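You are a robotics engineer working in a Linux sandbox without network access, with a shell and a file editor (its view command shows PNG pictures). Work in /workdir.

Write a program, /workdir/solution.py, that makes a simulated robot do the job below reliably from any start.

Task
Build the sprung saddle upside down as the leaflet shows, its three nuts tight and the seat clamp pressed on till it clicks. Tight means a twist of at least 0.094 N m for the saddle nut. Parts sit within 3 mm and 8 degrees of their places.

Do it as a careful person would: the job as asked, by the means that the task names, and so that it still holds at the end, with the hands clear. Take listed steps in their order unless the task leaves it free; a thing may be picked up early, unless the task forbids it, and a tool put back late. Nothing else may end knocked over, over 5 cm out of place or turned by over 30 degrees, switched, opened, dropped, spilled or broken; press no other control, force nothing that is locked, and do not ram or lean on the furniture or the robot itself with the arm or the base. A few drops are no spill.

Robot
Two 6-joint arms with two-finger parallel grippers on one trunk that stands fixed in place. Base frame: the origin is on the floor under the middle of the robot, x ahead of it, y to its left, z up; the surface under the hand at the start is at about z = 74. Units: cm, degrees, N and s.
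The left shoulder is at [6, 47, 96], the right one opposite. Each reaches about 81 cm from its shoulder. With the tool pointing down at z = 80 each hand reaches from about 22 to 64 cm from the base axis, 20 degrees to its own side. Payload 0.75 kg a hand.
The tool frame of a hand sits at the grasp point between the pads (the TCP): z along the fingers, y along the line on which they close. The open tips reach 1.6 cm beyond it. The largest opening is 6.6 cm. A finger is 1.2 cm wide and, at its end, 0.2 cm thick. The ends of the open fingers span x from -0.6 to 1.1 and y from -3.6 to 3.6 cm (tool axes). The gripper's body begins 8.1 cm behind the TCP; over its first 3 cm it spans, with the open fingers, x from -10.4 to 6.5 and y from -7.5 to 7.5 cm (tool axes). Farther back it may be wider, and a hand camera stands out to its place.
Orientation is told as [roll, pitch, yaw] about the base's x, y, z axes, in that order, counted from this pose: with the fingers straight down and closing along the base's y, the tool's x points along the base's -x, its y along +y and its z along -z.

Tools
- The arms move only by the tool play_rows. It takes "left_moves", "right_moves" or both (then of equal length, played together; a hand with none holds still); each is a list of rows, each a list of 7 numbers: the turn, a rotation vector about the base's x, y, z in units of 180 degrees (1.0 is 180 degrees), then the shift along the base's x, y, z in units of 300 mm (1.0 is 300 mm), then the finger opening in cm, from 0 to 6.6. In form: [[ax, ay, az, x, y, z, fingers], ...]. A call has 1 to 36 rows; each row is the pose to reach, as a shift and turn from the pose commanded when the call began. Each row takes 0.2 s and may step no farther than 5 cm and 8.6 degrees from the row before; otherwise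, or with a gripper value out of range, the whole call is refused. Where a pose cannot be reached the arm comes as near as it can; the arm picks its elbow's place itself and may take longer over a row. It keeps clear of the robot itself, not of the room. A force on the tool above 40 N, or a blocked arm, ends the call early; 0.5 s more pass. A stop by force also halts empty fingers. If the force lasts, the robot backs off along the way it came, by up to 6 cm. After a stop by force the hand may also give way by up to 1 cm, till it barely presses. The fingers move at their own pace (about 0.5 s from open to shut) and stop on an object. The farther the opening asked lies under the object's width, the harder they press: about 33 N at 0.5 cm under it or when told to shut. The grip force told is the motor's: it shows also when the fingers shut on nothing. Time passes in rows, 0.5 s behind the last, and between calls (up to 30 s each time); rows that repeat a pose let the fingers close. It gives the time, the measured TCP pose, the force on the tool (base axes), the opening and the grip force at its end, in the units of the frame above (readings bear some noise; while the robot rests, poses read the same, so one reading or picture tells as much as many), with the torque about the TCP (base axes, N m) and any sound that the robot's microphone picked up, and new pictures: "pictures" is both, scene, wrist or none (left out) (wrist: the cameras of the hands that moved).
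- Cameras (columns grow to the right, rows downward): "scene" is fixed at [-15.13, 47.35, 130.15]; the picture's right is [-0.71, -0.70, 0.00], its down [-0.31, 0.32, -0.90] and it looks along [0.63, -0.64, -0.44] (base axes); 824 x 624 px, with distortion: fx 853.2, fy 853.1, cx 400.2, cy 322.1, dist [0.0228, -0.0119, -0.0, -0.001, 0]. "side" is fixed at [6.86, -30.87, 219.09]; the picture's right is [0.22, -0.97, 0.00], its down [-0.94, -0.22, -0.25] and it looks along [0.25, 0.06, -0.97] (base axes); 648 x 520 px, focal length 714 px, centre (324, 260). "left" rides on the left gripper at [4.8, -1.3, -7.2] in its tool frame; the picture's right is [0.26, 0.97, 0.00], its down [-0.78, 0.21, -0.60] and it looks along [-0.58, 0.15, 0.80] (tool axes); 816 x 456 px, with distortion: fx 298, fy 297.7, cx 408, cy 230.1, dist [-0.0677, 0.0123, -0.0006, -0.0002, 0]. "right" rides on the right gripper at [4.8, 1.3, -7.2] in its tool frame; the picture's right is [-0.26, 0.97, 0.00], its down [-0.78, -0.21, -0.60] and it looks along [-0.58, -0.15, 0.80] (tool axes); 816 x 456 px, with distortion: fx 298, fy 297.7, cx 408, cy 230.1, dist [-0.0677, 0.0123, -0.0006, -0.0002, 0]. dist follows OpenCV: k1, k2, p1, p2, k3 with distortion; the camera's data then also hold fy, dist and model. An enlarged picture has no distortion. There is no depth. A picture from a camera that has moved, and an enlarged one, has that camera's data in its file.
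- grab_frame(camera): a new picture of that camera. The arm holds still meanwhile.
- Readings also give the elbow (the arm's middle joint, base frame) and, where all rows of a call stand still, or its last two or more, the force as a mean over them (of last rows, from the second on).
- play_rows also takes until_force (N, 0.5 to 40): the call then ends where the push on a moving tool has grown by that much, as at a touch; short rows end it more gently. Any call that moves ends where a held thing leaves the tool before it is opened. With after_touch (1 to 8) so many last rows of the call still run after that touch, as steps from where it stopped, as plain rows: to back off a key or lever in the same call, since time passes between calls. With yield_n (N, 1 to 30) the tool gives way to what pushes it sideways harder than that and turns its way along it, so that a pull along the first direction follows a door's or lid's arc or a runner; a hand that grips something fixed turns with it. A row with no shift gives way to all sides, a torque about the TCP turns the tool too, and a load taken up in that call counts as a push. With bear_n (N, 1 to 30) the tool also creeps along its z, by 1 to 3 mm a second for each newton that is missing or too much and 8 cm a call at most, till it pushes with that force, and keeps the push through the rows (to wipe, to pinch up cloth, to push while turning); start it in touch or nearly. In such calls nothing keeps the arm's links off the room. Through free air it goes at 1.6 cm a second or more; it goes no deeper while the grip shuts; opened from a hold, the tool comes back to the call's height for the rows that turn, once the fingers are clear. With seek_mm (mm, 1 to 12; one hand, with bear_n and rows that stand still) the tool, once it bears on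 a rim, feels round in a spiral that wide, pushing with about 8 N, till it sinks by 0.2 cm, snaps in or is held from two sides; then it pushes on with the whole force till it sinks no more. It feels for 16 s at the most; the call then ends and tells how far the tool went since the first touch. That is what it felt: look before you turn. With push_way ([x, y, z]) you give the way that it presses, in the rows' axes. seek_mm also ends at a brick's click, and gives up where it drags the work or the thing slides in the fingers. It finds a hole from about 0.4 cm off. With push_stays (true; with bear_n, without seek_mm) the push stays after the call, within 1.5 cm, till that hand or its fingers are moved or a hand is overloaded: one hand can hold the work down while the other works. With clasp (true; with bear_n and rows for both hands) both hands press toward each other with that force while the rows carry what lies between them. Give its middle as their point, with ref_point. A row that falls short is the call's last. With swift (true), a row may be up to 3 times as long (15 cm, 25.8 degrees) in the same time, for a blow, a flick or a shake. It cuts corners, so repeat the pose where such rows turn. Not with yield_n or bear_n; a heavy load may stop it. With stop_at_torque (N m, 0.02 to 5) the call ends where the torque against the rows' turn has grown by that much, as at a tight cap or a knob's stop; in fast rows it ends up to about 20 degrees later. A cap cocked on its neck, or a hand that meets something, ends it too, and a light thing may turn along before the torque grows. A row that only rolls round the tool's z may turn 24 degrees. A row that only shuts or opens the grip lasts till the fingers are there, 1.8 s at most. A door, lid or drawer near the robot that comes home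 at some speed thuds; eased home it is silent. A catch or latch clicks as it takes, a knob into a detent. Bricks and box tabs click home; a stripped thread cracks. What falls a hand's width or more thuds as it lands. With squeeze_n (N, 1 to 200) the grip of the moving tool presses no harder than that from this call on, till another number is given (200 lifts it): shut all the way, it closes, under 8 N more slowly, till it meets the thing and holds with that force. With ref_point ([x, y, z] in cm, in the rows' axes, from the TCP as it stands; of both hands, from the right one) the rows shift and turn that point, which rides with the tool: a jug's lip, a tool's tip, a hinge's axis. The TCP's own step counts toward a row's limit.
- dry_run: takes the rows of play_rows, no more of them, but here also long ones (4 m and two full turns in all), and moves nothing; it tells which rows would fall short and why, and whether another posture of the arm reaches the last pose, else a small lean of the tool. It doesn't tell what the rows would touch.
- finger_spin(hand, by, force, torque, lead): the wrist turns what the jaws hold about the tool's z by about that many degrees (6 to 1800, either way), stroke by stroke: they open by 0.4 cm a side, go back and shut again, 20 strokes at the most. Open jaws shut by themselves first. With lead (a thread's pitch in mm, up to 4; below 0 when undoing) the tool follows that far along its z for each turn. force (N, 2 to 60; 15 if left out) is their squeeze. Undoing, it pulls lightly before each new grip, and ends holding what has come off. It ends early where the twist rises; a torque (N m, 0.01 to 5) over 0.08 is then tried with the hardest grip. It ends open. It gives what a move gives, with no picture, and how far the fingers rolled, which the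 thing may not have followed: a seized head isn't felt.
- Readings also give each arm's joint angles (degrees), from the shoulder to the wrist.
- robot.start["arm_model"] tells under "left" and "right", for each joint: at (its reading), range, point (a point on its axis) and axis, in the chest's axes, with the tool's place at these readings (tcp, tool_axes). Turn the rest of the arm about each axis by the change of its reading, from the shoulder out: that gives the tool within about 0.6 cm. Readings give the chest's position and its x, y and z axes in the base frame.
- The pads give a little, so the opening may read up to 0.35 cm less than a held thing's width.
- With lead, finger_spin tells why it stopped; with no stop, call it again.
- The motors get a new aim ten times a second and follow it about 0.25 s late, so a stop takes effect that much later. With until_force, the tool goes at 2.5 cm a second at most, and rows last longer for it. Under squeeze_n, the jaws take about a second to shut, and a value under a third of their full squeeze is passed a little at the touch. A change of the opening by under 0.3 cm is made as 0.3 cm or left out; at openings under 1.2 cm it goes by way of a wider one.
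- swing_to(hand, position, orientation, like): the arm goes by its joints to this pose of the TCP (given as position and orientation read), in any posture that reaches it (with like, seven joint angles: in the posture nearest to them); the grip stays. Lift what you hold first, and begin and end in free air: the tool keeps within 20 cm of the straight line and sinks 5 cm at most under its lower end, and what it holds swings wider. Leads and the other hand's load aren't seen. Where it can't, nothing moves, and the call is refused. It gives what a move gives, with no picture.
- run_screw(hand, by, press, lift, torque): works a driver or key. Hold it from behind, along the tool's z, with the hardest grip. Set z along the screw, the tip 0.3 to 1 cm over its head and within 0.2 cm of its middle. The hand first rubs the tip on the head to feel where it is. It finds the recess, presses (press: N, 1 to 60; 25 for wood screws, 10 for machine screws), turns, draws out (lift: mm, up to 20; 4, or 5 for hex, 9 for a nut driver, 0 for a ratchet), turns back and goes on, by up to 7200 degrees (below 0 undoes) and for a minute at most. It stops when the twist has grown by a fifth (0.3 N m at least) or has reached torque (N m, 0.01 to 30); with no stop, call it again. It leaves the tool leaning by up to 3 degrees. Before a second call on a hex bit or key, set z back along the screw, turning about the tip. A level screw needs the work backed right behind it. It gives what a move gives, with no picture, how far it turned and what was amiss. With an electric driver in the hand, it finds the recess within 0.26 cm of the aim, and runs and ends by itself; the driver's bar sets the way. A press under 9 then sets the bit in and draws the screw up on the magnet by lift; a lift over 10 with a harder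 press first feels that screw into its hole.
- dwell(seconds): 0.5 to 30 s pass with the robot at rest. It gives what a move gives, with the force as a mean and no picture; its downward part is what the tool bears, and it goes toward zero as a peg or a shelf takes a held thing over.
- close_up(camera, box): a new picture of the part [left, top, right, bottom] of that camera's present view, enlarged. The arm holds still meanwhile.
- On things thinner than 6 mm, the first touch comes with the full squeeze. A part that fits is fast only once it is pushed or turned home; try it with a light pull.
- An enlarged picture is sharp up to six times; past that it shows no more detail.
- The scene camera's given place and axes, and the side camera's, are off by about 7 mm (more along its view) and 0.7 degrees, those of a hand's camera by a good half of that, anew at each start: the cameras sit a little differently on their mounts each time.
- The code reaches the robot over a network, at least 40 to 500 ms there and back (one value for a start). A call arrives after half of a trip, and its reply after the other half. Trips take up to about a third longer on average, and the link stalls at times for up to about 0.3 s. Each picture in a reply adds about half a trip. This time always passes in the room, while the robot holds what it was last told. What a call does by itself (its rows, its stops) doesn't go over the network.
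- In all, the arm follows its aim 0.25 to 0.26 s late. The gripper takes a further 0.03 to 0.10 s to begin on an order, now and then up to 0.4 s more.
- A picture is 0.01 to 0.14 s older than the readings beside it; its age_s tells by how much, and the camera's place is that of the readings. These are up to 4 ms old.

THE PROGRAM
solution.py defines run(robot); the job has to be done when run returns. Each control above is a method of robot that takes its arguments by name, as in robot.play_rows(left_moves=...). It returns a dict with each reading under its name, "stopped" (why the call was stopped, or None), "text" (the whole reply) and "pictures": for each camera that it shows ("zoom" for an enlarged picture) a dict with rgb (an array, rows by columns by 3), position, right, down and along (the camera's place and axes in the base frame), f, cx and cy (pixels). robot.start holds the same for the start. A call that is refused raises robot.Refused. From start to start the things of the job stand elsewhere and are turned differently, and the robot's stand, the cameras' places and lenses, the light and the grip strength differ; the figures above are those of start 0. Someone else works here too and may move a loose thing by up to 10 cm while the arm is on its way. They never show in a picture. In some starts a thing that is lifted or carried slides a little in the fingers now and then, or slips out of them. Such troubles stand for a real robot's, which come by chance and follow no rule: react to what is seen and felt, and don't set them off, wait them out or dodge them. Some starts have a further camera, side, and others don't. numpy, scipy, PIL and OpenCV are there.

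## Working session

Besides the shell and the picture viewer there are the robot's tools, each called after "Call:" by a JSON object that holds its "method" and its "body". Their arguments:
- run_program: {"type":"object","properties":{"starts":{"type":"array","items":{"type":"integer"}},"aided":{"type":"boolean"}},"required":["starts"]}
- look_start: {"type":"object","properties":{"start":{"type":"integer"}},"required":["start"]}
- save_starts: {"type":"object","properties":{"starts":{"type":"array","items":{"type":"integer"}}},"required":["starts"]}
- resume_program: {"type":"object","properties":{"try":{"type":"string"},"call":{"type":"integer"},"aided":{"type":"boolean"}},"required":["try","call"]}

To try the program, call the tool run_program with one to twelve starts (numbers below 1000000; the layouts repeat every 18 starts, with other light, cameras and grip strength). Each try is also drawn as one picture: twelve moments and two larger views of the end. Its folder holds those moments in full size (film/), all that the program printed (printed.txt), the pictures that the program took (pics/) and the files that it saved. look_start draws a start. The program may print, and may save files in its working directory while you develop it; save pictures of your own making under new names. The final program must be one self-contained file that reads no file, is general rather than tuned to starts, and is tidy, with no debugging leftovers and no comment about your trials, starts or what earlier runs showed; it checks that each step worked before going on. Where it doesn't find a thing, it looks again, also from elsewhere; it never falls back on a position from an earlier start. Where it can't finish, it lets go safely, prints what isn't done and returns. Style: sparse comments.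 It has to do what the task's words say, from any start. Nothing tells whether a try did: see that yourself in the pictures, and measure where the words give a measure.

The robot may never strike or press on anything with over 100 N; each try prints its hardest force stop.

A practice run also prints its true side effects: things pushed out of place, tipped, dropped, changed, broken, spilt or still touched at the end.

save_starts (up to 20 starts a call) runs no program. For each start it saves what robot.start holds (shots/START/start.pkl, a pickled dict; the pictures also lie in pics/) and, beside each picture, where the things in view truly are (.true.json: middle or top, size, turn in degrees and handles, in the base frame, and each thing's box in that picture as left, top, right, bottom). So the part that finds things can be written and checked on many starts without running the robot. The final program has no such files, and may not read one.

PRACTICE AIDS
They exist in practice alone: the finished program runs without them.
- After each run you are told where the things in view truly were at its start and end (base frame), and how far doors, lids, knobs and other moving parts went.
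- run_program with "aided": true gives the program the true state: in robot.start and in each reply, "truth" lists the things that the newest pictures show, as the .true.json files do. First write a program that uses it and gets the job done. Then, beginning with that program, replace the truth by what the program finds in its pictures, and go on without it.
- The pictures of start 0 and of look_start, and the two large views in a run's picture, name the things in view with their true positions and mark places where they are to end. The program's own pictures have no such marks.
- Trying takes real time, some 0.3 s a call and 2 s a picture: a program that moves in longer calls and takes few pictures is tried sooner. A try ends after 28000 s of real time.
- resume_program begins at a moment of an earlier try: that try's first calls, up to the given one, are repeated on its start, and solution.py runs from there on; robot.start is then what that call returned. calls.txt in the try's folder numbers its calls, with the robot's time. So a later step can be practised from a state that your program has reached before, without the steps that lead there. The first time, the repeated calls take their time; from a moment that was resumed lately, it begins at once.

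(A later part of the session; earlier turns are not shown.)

```bash
cd /workdir; wc -l src/*.py dev/*.py; cat solution.py; ls runs | tail -20
```

```text
    96 src/a_base.py
   117 src/b_shape.py
   219 src/c_models.py
   215 src/d_view.py
   277 src/e_arm.py
   282 src/f_site.py
   120 src/g_plan.py
   303 src/h_job.py
   226 src/i_steps.py
    22 dev/aid.py
    41 dev/ba.py
     8 dev/c1.py
    12 dev/c2.py
    36 dev/cam0.py
   100 dev/dbg.py
     8 dev/ed.py
     8 dev/f1.py
    19 dev/f2.py
    39 dev/f3.py
    13 dev/f4.py
    23 dev/f5.py
    20 dev/g1.py
    54 dev/geo1.py
    10 dev/geo2.py
    16 dev/geo3.py
    49 dev/geo4.py
    16 dev/geo5.py
    10 dev/h1.py
    30 dev/k1.py
    19 dev/k2.py
    12 dev/k3.py
    21 dev/keep.py
    20 dev/kin0.py
    20 dev/lib.py
     9 dev/m1.py
     6 dev/m2.py
    14 dev/n1.py
    21 dev/p1.py
    57 dev/p2.py
    30 dev/p3.py
    11 dev/plot.py
    29 dev/q1.py
    11 dev/q2.py
    17 dev/r1.py
    24 dev/r2.py
    17 dev/rec.py
    18 dev/replay.py
     5 dev/sh.py
     5 dev/v1.py
    29 dev/v2.py
    16 dev/v3.py
    19 dev/v4.py
    16 dev/vw.py
    36 dev/x0.py
    54 dev/x1.py
  2925 total
import sys; sys.path.insert(0,'/workdir/dev')
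from dbg import *
def run(robot): whole(robot)
011_start3
012_start0
012_start11
012_start13
013_start0
014_start0
015_start0
016_start0
017_start11
018_start4
019_start0
019_start1
019_start11
019_start14
019_start3
019_start4
020_start13
020_start2
020_start6
020_start8
```

```bash
cd /workdir; cat src/a_base.py src/b_shape.py src/c_models.py
```

```text
"""Builds the sprung saddle: both hand cameras locate everything by fitting shape models to edges."""
import functools
import itertools

import cv2
import numpy as np
from scipy.interpolate import CubicSpline
from scipy.spatial import ConvexHull
from scipy.spatial.transform import Rotation

cv2.setNumThreads(1)
X, Y, Z = np.eye(3)
DEG = np.pi / 180
norm = np.linalg.norm


class Trouble(Exception):
    """A step did not work out."""


class Stopped(Trouble):
    """The robot ended a move early."""


def unit(v):
    v = np.asarray(v, float)
    return v / (norm(v, axis=-1, keepdims=True) + 1e-12)


def turn(vector):
    return Rotation.from_rotvec(vector).as_matrix()


def turn_vector(R):
    return Rotation.from_matrix(R).as_rotvec()


def pose(p=(0, 0, 0), R=None):
    T = np.eye(4)
    T[:3, 3] = p
    if R is not None:
        T[:3, :3] = R
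    return T


def spin(axis, degrees):
    return pose(R=turn(np.asarray(axis, float) * degrees * DEG))


def inv(T):
    return pose(-T[:3, 3] @ T[:3, :3], T[:3, :3].T)


def carry(T, points):
    moved = np.asarray(points, float) @ np.swapaxes(T[..., :3, :3], -1, -2)
    return moved + (T[:3, 3] if T.ndim == 2 else T[..., None, :3, 3])


def shifted(T, by):
    return pose(by) @ T


def nudged(T, twist, pivot):
    """T turned by twist[:3] about the pivot and shifted by twist[3:]."""
    R = turn(twist[:3])
    return pose(pivot - R @ pivot + twist[3:], R) @ T


def twist_between(A, B, pivot):
    D = B @ inv(A)
    return np.r_[turn_vector(D[:3, :3]), carry(D, pivot) - pivot]


def swing(a, b):
    """The shortest rotation that takes direction a to b."""
    return turn(unit(np.cross(a, b)) * np.arctan2(norm(np.cross(a, b)), np.dot(a, b)))


def angle(a, b):
    return np.arctan2(norm(np.cross(a, b)), np.dot(a, b)) / DEG


def rates(f, n, pivot):
    """The twists about the pivot that small changes of the n arguments of the pose f cause."""
    rest = f(np.zeros(n))
    return np.array([twist_between(rest, f(1e-5 * e), pivot) for e in np.eye(n)]).T / 1e-5


def stiffness(turn_sd, shift_sd, axes=np.eye(3)):
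    """Information matrix of a pose that is known to so many degrees and centimetres along the axes."""
    both = np.kron(np.eye(2), axes)
    return both / np.r_[np.ones(3) * turn_sd * DEG, np.ones(3) * shift_sd] ** 2 @ both.T


def grid(xs, ys, zs):
    return np.array(list(itertools.product(xs, ys, zs)), float)


# ---------------------------------------------------------------- shapes

def spokes(axis, n):
    a = (np.arange(n)[:, None] + 0.5) * 2 * np.pi / n
    u = unit(np.cross(axis, [0.37, 0.81, 0.45]))
    return np.cos(a) * u + np.sin(a) * np.cross(axis, u)


class Shape:
    """Rods and convex blocks that hide what is behind them, with the edges that a camera sees."""

    def __init__(self, step):
        self.step = step
        self.rods, self.blocks, self.hulls = [], [], []
        self.lines, self.flanks = np.zeros((0, 7)), np.zeros((0, 8))

    def line(self, points, weight=1.0, closed=False, step=None):
        points = np.asarray(points, float)
        if closed:
            points = np.vstack([points, points[:1]])
        way = np.r_[0, np.cumsum(norm(np.diff(points, axis=0), axis=1))]
        n = max(1, round(way[-1] / (step or self.step)))
        at = (np.arange(n) + 0.5) * way[-1] / n
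        k = np.searchsorted(way, at) - 1
        along = unit(points[k + 1] - points[k])
        rows = np.c_[points[k] + along * (at - way[k])[:, None], along, np.full(n, weight)]
        self.lines = np.vstack([self.lines, rows])
        return self

    def ring(self, centre, axis, r, weight=1.0):
        out = spokes(axis, max(12, round(2 * np.pi * r / self.step)))
        self.lines = np.vstack([self.lines, np.c_[centre + r * out, np.cross(axis, out), np.full(len(out), weight)]])
        return self

    def rod(self, a, b, r, hole=0.0, rims=(1.0, 1.0), flank=1.0):
        a, b = np.asarray(a, float), np.asarray(b, float)
        axis = unit(b - a)
        self.rods.append([*a, *axis, norm(b - a), r])
        self.hulls.append(np.vstack([end + r * spokes(axis, 12) for end in (a, b)]))
        for end, weight in zip((a, b), rims):
            if weight:
                self.ring(end, axis, r, weight)
            if hole:
                self.ring(end, axis, hole)
        if flank:
            n = max(1, round(norm(b - a) / self.step))
            middles = a + np.outer((np.arange(n) + 0.5) / n, b - a)
            self.flanks = np.vstack([self.flanks, np.c_[middles, np.tile([*axis, r, flank], (n, 1))]])
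        return self

    def block(self, corners):
        self.blocks.append(np.unique(np.round(ConvexHull(corners).equations, 5), axis=0))
        self.hulls.append(np.asarray(corners, float))
        return self

    def prism(self, outline, by, weights=(1.0, 1.0, 1.0)):
        outline = np.asarray(outline, float)
        self.block(np.vstack([outline, outline + by]))
        for a, b in zip(outline, np.roll(outline, -1, 0)):
            for ends, weight in zip(((a, b), (a + by, b + by), (a, a + by)), weights):
                if weight:
                    self.line(ends, weight)
        return self

    def box(self, low, high, weights=(1.0, 1.0, 1.0)):
        (x0, y0, z0), (x1, y1, z1) = low, high
        return self.prism([[x0, y0, z0], [x1, y0, z0], [x1, y1, z0], [x0, y1, z0]], Z * (z1 - z0), weights)

    @functools.cache
    def skin(self, gap):
        """Points about that far apart all over the shape."""
        points = np.vstack([np.linspace(a, b, int(norm(b - a) / gap) + 2)
                            for hull in self.hulls for a, b in itertools.combinations(hull[::1 + len(hull) // 24], 2)])
        return np.vstack([points[np.unique(np.round(points / gap), axis=0, return_index=True)[1]], self.hulls[0]])

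    def edges(self, eye):
        """Rows of point, tangent and weight, with the flanks of rods as seen from the eye."""
        middle, axis, r, weight = np.split(self.flanks, [3, 6, 7], axis=1)
        out = eye - middle
        out -= axis * (out * axis).sum(1, keepdims=True)
        lean = np.minimum(r / (norm(out, axis=1, keepdims=True) + 1e-9), 1)
        out = unit(out)
        side = np.cross(axis, out) * np.sqrt(1 - lean ** 2)
        return np.vstack([self.lines] + [np.c_[middle + r * (out * lean + s * side), axis, weight] for s in (1, -1)])

    def solids(self):
        """The rods as columns, and the blocks' planes, filled up to one number by repeating them."""
        most = max(map(len, self.blocks), default=1)
        planes = np.array([np.resize(block, (most, 4)) for block in self.blocks]).reshape(-1, most, 4)
        return np.split(np.reshape(self.rods, (-1, 8)), [3, 6, 7], axis=1), planes.transpose(1, 0, 2)

    def hides(self, points, eye, grow=-0.02):
        """Which points cannot be seen from the eye."""
        ((a, axis, length, r), planes), way = self.solids, eye - points
        hidden = np.zeros(len(points), bool)
        if self.rods:
            h, dh = axis @ points.T - (a * axis).sum(1, keepdims=True), nonzero(axis @ way.T)
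            A = (way * way).sum(1) - dh * dh + 1e-9
            B = (points * way).sum(1) - a @ way.T - h * dh
            C = (points * points).sum(1) - 2 * a @ points.T + (a * a).sum(1, keepdims=True) - h * h - (r + grow) ** 2
            half = np.sqrt(np.maximum(B * B - A * C, 0))
            t0, t1 = (-grow - h) / dh, (length + grow - h) / dh
            enter = np.maximum(np.maximum((-B - half) / A, np.minimum(t0, t1)), 0)
            leave = np.minimum(np.minimum((-B + half) / A, np.maximum(t0, t1)), 1)
            hidden |= (enter < leave).any(0)
        if self.blocks:
            rate = nonzero(planes[..., :3] @ way.T)
            t = (grow - planes[..., :3] @ points.T - planes[..., 3:]) / rate
            hidden |= (np.where(rate > 0, 0, t).max(0, initial=0) < np.where(rate > 0, t, 1).min(0, initial=1)).any(0)
        return hidden


def nonzero(values):
    return np.where(abs(values) < 1e-9, 1e-9, values)


# ---------------------------------------------------------------- models
# Everything is placed in the board's frame: its middle is the origin, heights count from the floor.

TABLE, BOARD_TOP, PLATE, TIP, WIDE = 74.0, 74.9, 78.5, 1.6, 6.6
DOWN = np.diag([-1.0, 1, -1])
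STUDS = {"left": np.array([7.2, 6.8, 86.1]), "right": np.array([7.2, -4.8, 86.1]), "nose": np.array([-8.8, 1.0, 83.1])}
NUT_PEGS = [np.array([-10.5, y, 75.7]) for y in (18.0, 23.5, 29.0)]
WASHER_PEGS = [np.array([-3.5, y, 75.7]) for y in (23.5, 29.0)]


def finger(side):
    def corner(front, outer, z):
        back = TIP - z
        return np.array([0.87 + 0.204 * back if front else -0.12 - 0.338 * back,
                         side * (0.092 * back + outer * (0.146 + 0.336 * back)), z])

    shape = Shape(0.15).block([corner(front, outer, z) for front in (0, 1) for outer in (0, 1) for z in (TIP, -5)])
    shape.block(grid((-2.9, 2.75), (side * 0.6, side * 2.6), (-5, -8)))
    shape.line([corner(0, 0, -4), corner(0, 0, TIP)]).line([corner(1, 1, TIP), corner(1, 1, -3.8)])
    shape.line([corner(0, 0, TIP), corner(1, 0, TIP), corner(1, 1, TIP)], step=0.05)
    return shape.rod((1.91, side * 0.6, -5.02), (1.91, side * 2.55, -5.02), 0.89, rims=(0, 0.3))


def fingers(opening, T=np.eye(4)):
    return [(shape, T @ pose((0, side * opening / 2, 0))) for side, shape in FINGERS.items()]


def gripper_body():
    shape = Shape(1.0)
    for spans in (((-3, 3), (-7.5, 7.5), (-7.2, -11)), ((-10.6, 0), (-2.6, 2.6), (-9.8, -16)),
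                  ((2, 6.8), (-3, 3), (-6.3, -10)), ((-3.5, 3.5), (-3.5, 3.5), (-11, -23))):
        shape.block(grid(*spans))
    return shape


def hexagon(r):
    return r * np.array([[np.cos(a), np.sin(a), 0] for a in np.arange(6) * 60 * DEG])


def board():
    shape = Shape(0.3).block(grid((-15, 15), (-32.5, 32.5), (TABLE, BOARD_TOP)))
    for z, weight in ((BOARD_TOP, 1), (TABLE, 0.3)):
        shape.line([(x, y, z) for x, y in ((-15, -32.5), (15, -32.5), (15, 32.5), (-15, 32.5))], weight, True, 0.5)
    pegs = [(x, 1 + side * y, 76.83, 0.58) for x, y in ((11.5, 8.76), (1.41, 7.89), (-11.46, 2.72)) for side in (1, -1)]
    pegs += [(*peg, 0.55) for peg in NUT_PEGS] + [(*peg, 0.7) for peg in WASHER_PEGS]
    for x, y, z, r in pegs:
        shape.rod((x, y, BOARD_TOP), (x, y, z), r, rims=(1, 0.3))
    for x, y, z in ((9.7, -17.7, 78.5), (9.7, -29.3, 78.5), (-6.3, -23.5, 75.7)):
        shape.rod((x, y, BOARD_TOP), (x, y, z), 0.8).rod((x, y, z), (x, y, z + 0.4), 0.37, rims=(0, 0.5), flank=0)
    return shape


def saddle():
    shape = Shape(0.2)
    rivets = [(10.73, 5.2), (10.85, -1.88), (9.51, 9.22), (9.81, -6.82), (7.39, 9.75), (8.03, -7.83), (3.49, 8.0),
              (4.3, -6.61), (-0.89, 4.43), (0.04, -3.22), (-5.76, 2.42), (-4.86, -0.64), (-9.52, 2.04), (-8.9, -0.1),
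              (-11.25, 1.67), (-11.08, 0.24)]
    for x, y in rivets:
        shape.ring(np.array([x, y, 78.63]), Z, 0.26)
    for top in STUDS.values():
        shape.rod((*top[:2], PLATE), top - 0.1 * Z, 0.4, rims=(0.3, 0), flank=0.5).ring(top, Z, 0.31)
    for a, b in (((-6.6, 1), (4, 1)), ((-1, 2.58), (4, 4.42)), ((-1, -0.58), (4, -2.42)), ((10, 3.8), (10, -1.8))):
        for side in (0.3, -0.3):
            shape.line(np.c_[[a, b], [PLATE, PLATE]] + side * np.cross(Z, unit([*np.subtract(b, a), 0])), 0.3, step=0.4)
    half = np.array([(11.43, 0), (11.34, 2.72), (11.04, 5.5), (10.52, 7.45), (9.77, 8.8), (8.37, 9.5), (6.71, 9.42),
                     (4.82, 8.84), (2.89, 7.65), (0.88, 6.08), (-1.06, 4.45), (-2.77, 3.25), (-4.67, 2.52),
                     (-6.79, 2.03), (-9.16, 1.84), (-10.97, 1.62), (-12.04, 1.15), (-12.58, 0)])
    knots = np.vstack([half, half[-2::-1] * [1, -1]]) + [0.22, 1.0]
    way = np.r_[0, np.cumsum(norm(np.diff(knots, axis=0), axis=1) ** 0.5)]
    rim, at = CubicSpline(way, knots, bc_type="periodic"), np.linspace(0, way[-1], 160, endpoint=False)

    def loop(out, z):
        return np.c_[rim(at) + out * unit(rim(at, 1))[:, ::-1] * [1, -1], np.full(len(at), z)]

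    shape.line(loop(0, 79.28), closed=True, step=0.4).line(loop(0.29, 79.28), 0.5, closed=True, step=0.4)
    loops = np.array([loop(0.08, PLATE), loop(0.08, 79.25), loop(0.24, 79.25), loop(0.5, 76.5)])
    for i in range(0, len(at), 5):
        shape.block(loops[:, [i, (i + 5) % len(at)]].reshape(-1, 3))
    for outline in (((11.2, 6), (8.2, 9.3), (5.2, 8.5), (-2.3, 3)), ((-2, 2.3), (-12, 1.5))):
        shape.block([(x, 1 + side * y, z) for x, y in outline for side in (1, -1) for z in (75.5, PLATE)])
    return shape


def leaflet():
    face = np.array([[-9.65, -21, TABLE], [-9.65, 21, TABLE], [3.75, 21, 100.5], [3.75, -21, 100.5]])
    shape = Shape(0.8).line(face, closed=True)
    for low, high in itertools.pairwise(np.linspace(0, 1, 14)):
        front = np.vstack([face[:2] + u * (face[:1:-1] - face[:2]) for u in (low, high)])
        shape.block(np.vstack([front, front * [0, 1, 1] + 9.65 * X]))
    return shape


def rail_frame():
    shape = Shape(0.2).box((-0.58, -4.8, 0.08), (0.58, 4.8, 0.42), (0.5, 1, 0))
    for eye in FRAME_EYES:
        shape.rod(eye, eye + 0.5 * Z, 1.17, 0.48)
    rail = np.array([(0, 3.44, 0.26), (-1.3, 2.88, 0.3), (-2.6, 2.42, 0.29), (-4, 2.22, 0.29), (-10.7, 2.2, 0.29),
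                     (-11.8, 2.15, -0.23), (-13, 1.93, -1.12), (-14.1, 1.45, -2.14), (-15.1, 0.91, -2.46)])
    for side in (1, -1):
        for a, b in itertools.pairwise(rail * [1, side, 1]):
            shape.rod(a, b, 0.32, rims=(0, 0))
        for x in (-6.17, -8.61):
            shape.rod((x - 0.09, side * 2.2, 0.29), (x + 0.09, side * 2.2, 0.29), 0.52, rims=(0.5, 0.5))
    return shape


def seat_clamp():
    shape = Shape(0.15).box((-0.98, -2.97, -0.77), (0.98, 2.97, -0.24)).rod(-0.24 * Z, 1.75 * Z, 1.45)
    shape.ring(1.75 * Z, Z, 1.11)
    for side in (1, -1):
        jaw = [(-0.98, side * y, z) for y, z in ((2.98, -0.77), (2.98, -1.72), (2.77, -1.72), (2.63, -1.43), (2.63, -0.77))]
        shape.prism(jaw, 1.96 * X, (1, 1, 0.5))
        shape.prism(hexagon(0.66)[:, [1, 2, 0]] + [0, side * 3.11, -0.97], side * 0.33 * Y, (0.5, 0.5, 0.5))
    return shape


def coil_spring():
    shape = Shape(0.15).rod(-2.2 * Z, 2.2 * Z, 1.77, rims=(0, 0), flank=0.5)
    for side in (1, -1):
        shape.rod(side * 2.28 * Z, side * 2.5 * Z, 1.69, rims=(0.4, 1), flank=0).ring(side * 2.5 * Z, Z, 0.49, 1.5)
    return shape


def hex_nut():
    shape = Shape(0.08).prism(hexagon(0.755) - 0.32 * Z, 0.64 * Z, (1, 1, 0.5))
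    return shape.ring(0.32 * Z, Z, 0.42).ring(-0.32 * Z, Z, 0.42)


def disc(r, height, hole, step):
    return Shape(step).rod(-height / 2 * Z, height / 2 * Z, r, hole, flank=height > 0.5)


FINGERS = {side: finger(side) for side in (1, -1)}
FRAME_EYES = np.array([(0, 5.8, 0), (0, -5.8, 0), (-16, 0, -2.8)])
BODY, BOARD, SADDLE, LEAFLET = gripper_body(), board(), saddle(), leaflet()


class Kind:
    """A kind of part. It is gripped across its y, with a point of the pads (so far behind their ends) at its spot.

    sides: how many ways round it can be gripped; rests: its pitch when it lies on a floor;
    release: how far over its seat it is let go; sink: how far the fingers go on past the planned grip.
    """

    def __init__(self, name, shape, count, width, spot, behind, sides, rests, release, squeeze=15, sink=0.0):
        self.name, self.shape, self.count, self.width = name, shape, count, width
        self.release, self.squeeze, self.sink = release, squeeze, sink
        self.spot, self.pad = np.array(spot, float), np.array([0.38, 0, TIP - behind])
        self.round, self.gap = sides > 6, min(width + 1.2, WIDE)
        self.turns = np.array([spin(Z, a) @ spin(Y, b) for a in np.arange(sides) * 360 / sides
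                               for b in (0, 180)[:1 + (sides > 2)]])
        self.corners = np.vstack(shape.hulls)
        self.middle = (self.corners.min(0) + self.corners.max(0)) / 2
        self.radius = norm(self.corners - self.middle, axis=1).max()
        self.sides, self.rests = sides, rests
        self.leans = [22] if rests == [0] else []
        self.grips = np.array([self.grip(lean) for lean in (0, 12, 25, 35, 45, 65, 90, -12, -25, -35, -45, -65)])

    def grip(self, lean):
        """The hand's pose in the part's frame. Flat parts are taken with the lower corner of the fingers' ends."""
        flat = self.pad[2] == TIP
        along = flat * 0.3 * np.clip(lean / 25, -1, 1)
        raised = self.spot + flat * (0.5 - abs(along)) * abs(np.sin(lean * DEG)) * Z
        return pose(raised) @ spin(Y, lean) @ pose(R=DOWN) @ pose(along * X - self.pad)

    def laid(self, T, floor):
        return shifted(T, (floor - carry(T, self.corners)[:, 2].min()) * Z)

    def postures(self, step, rests=None):
        """The ways that it can lie on a floor at height 0, with its middle over the origin."""
        for rest in rests or self.rests:
            period = 360 / self.sides if rest == 0 else 180 if self.round and rest == 90 else 360
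            for yaw in np.arange(0, period, 60 if rest in self.leans else step):
                yield self.laid(spin(Z, yaw) @ spin(Y, rest) @ pose(-self.middle), 0)


CUSHION = Kind("cushion", disc(2, 0.8, 0.5, 0.2), 2, 4.0, (0, 0, -0.2), 0, 24, [0], 0.5, squeeze=13)
SPRING = Kind("spring", coil_spring(), 2, 3.54, (0, 0, 1.2), 0.4, 24, [0, 90], 0.25, squeeze=20)
SPACER = Kind("spacer", disc(1, 3, 0.45, 0.12), 1, 2.0, (0, 0, 0.6), 0.4, 24, [0, 90], 0.25, squeeze=25)
WASHER = Kind("washer", disc(0.97, 0.2, 0.46, 0.1), 2, 1.94, (0, 0, -0.03), 0, 24, [0], 0.6, squeeze=25, sink=0.35)
NUT = Kind("nut", hex_nut(), 3, 1.31, (0, 0, -0.2), 0, 6, [0], -0.1, squeeze=25, sink=0.15)
FRAME = Kind("rail frame", rail_frame(), 1, 5.04, (-7.4, 0, 0.29), 0.6, 1, [10], 0.25, squeeze=30)
CLAMP = Kind("seat clamp", seat_clamp(), 1, 2.9, (0, 0, 0.65), 0.4, 2, [0, 90, 73], 0.1, squeeze=30)
FRAME.grips = np.array([pose((x, 0, 0.29)) @ spin(Z, yaw) @ pose(-FRAME.spot) @ FRAME.grip(lean)
                        for x in (-7.4, -4.8) for yaw in (0, 180) for lean in (0, 15, -15, 30, -30)])
KINDS = FRAME, CUSHION, SPRING, SPACER, WASHER, NUT, CLAMP
ROBOT = Shape(1.0).block(grid((-20, 17), (-70, 70), (TABLE, 83.5)))
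ANY_PART = Shape(1.0).block(grid((-25, 45), (-70, 70), (TABLE, 80)))
ANY_LEAFLET = Shape(1.0).block(grid((22, 45), (-40, 45), (TABLE, 102)))
ANY_WAY = np.array([spin(Z, yaw) for yaw in range(0, 360, 15)])


class Seat:
    """A part's place on the saddle. Its holes meet their studs when it is `drop` over that place."""

    def __init__(self, name, kind, place, holes, drop):
        self.name, self.kind, self.T, self.drop = name, kind, pose(place), drop
        self.holes = carry(self.T, holes)
        self.turns = ANY_WAY if kind is NUT else kind.turns


def on_stud(kind, stud, z):
    top, under = STUDS[stud], kind.corners[:, 2].min()
    return Seat(f"{kind.name} on the {stud} stud", kind, (*top[:2], z), [under * Z], top[2] - z - under)


# A nut slips over the plain end of its stud, and is screwed down from there.
NUT_TRAVEL, PITCH, TIGHT = 0.72, 0.125, 0.094
FRAME_SEAT = Seat("rail frame", FRAME, (7.2, 1, 84.3), FRAME_EYES, 1.8)
SEATS = [
    *(on_stud(kind, stud, z) for kind, z in ((CUSHION, 78.9), (SPRING, 81.8)) for stud in ("right", "left")),
    on_stud(SPACER, "nose", 80.0),
    FRAME_SEAT,
    *(on_stud(WASHER, stud, 84.9) for stud in ("right", "left")),
    *(on_stud(NUT, stud, STUDS[stud][2] - 0.06) for stud in ("left", "right", "nose")),
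    Seat("seat clamp", CLAMP, (-0.19, 1, 85.68), [(0, 2.7, -1.72), (0, -2.7, -1.72)], 0.7),
]
```

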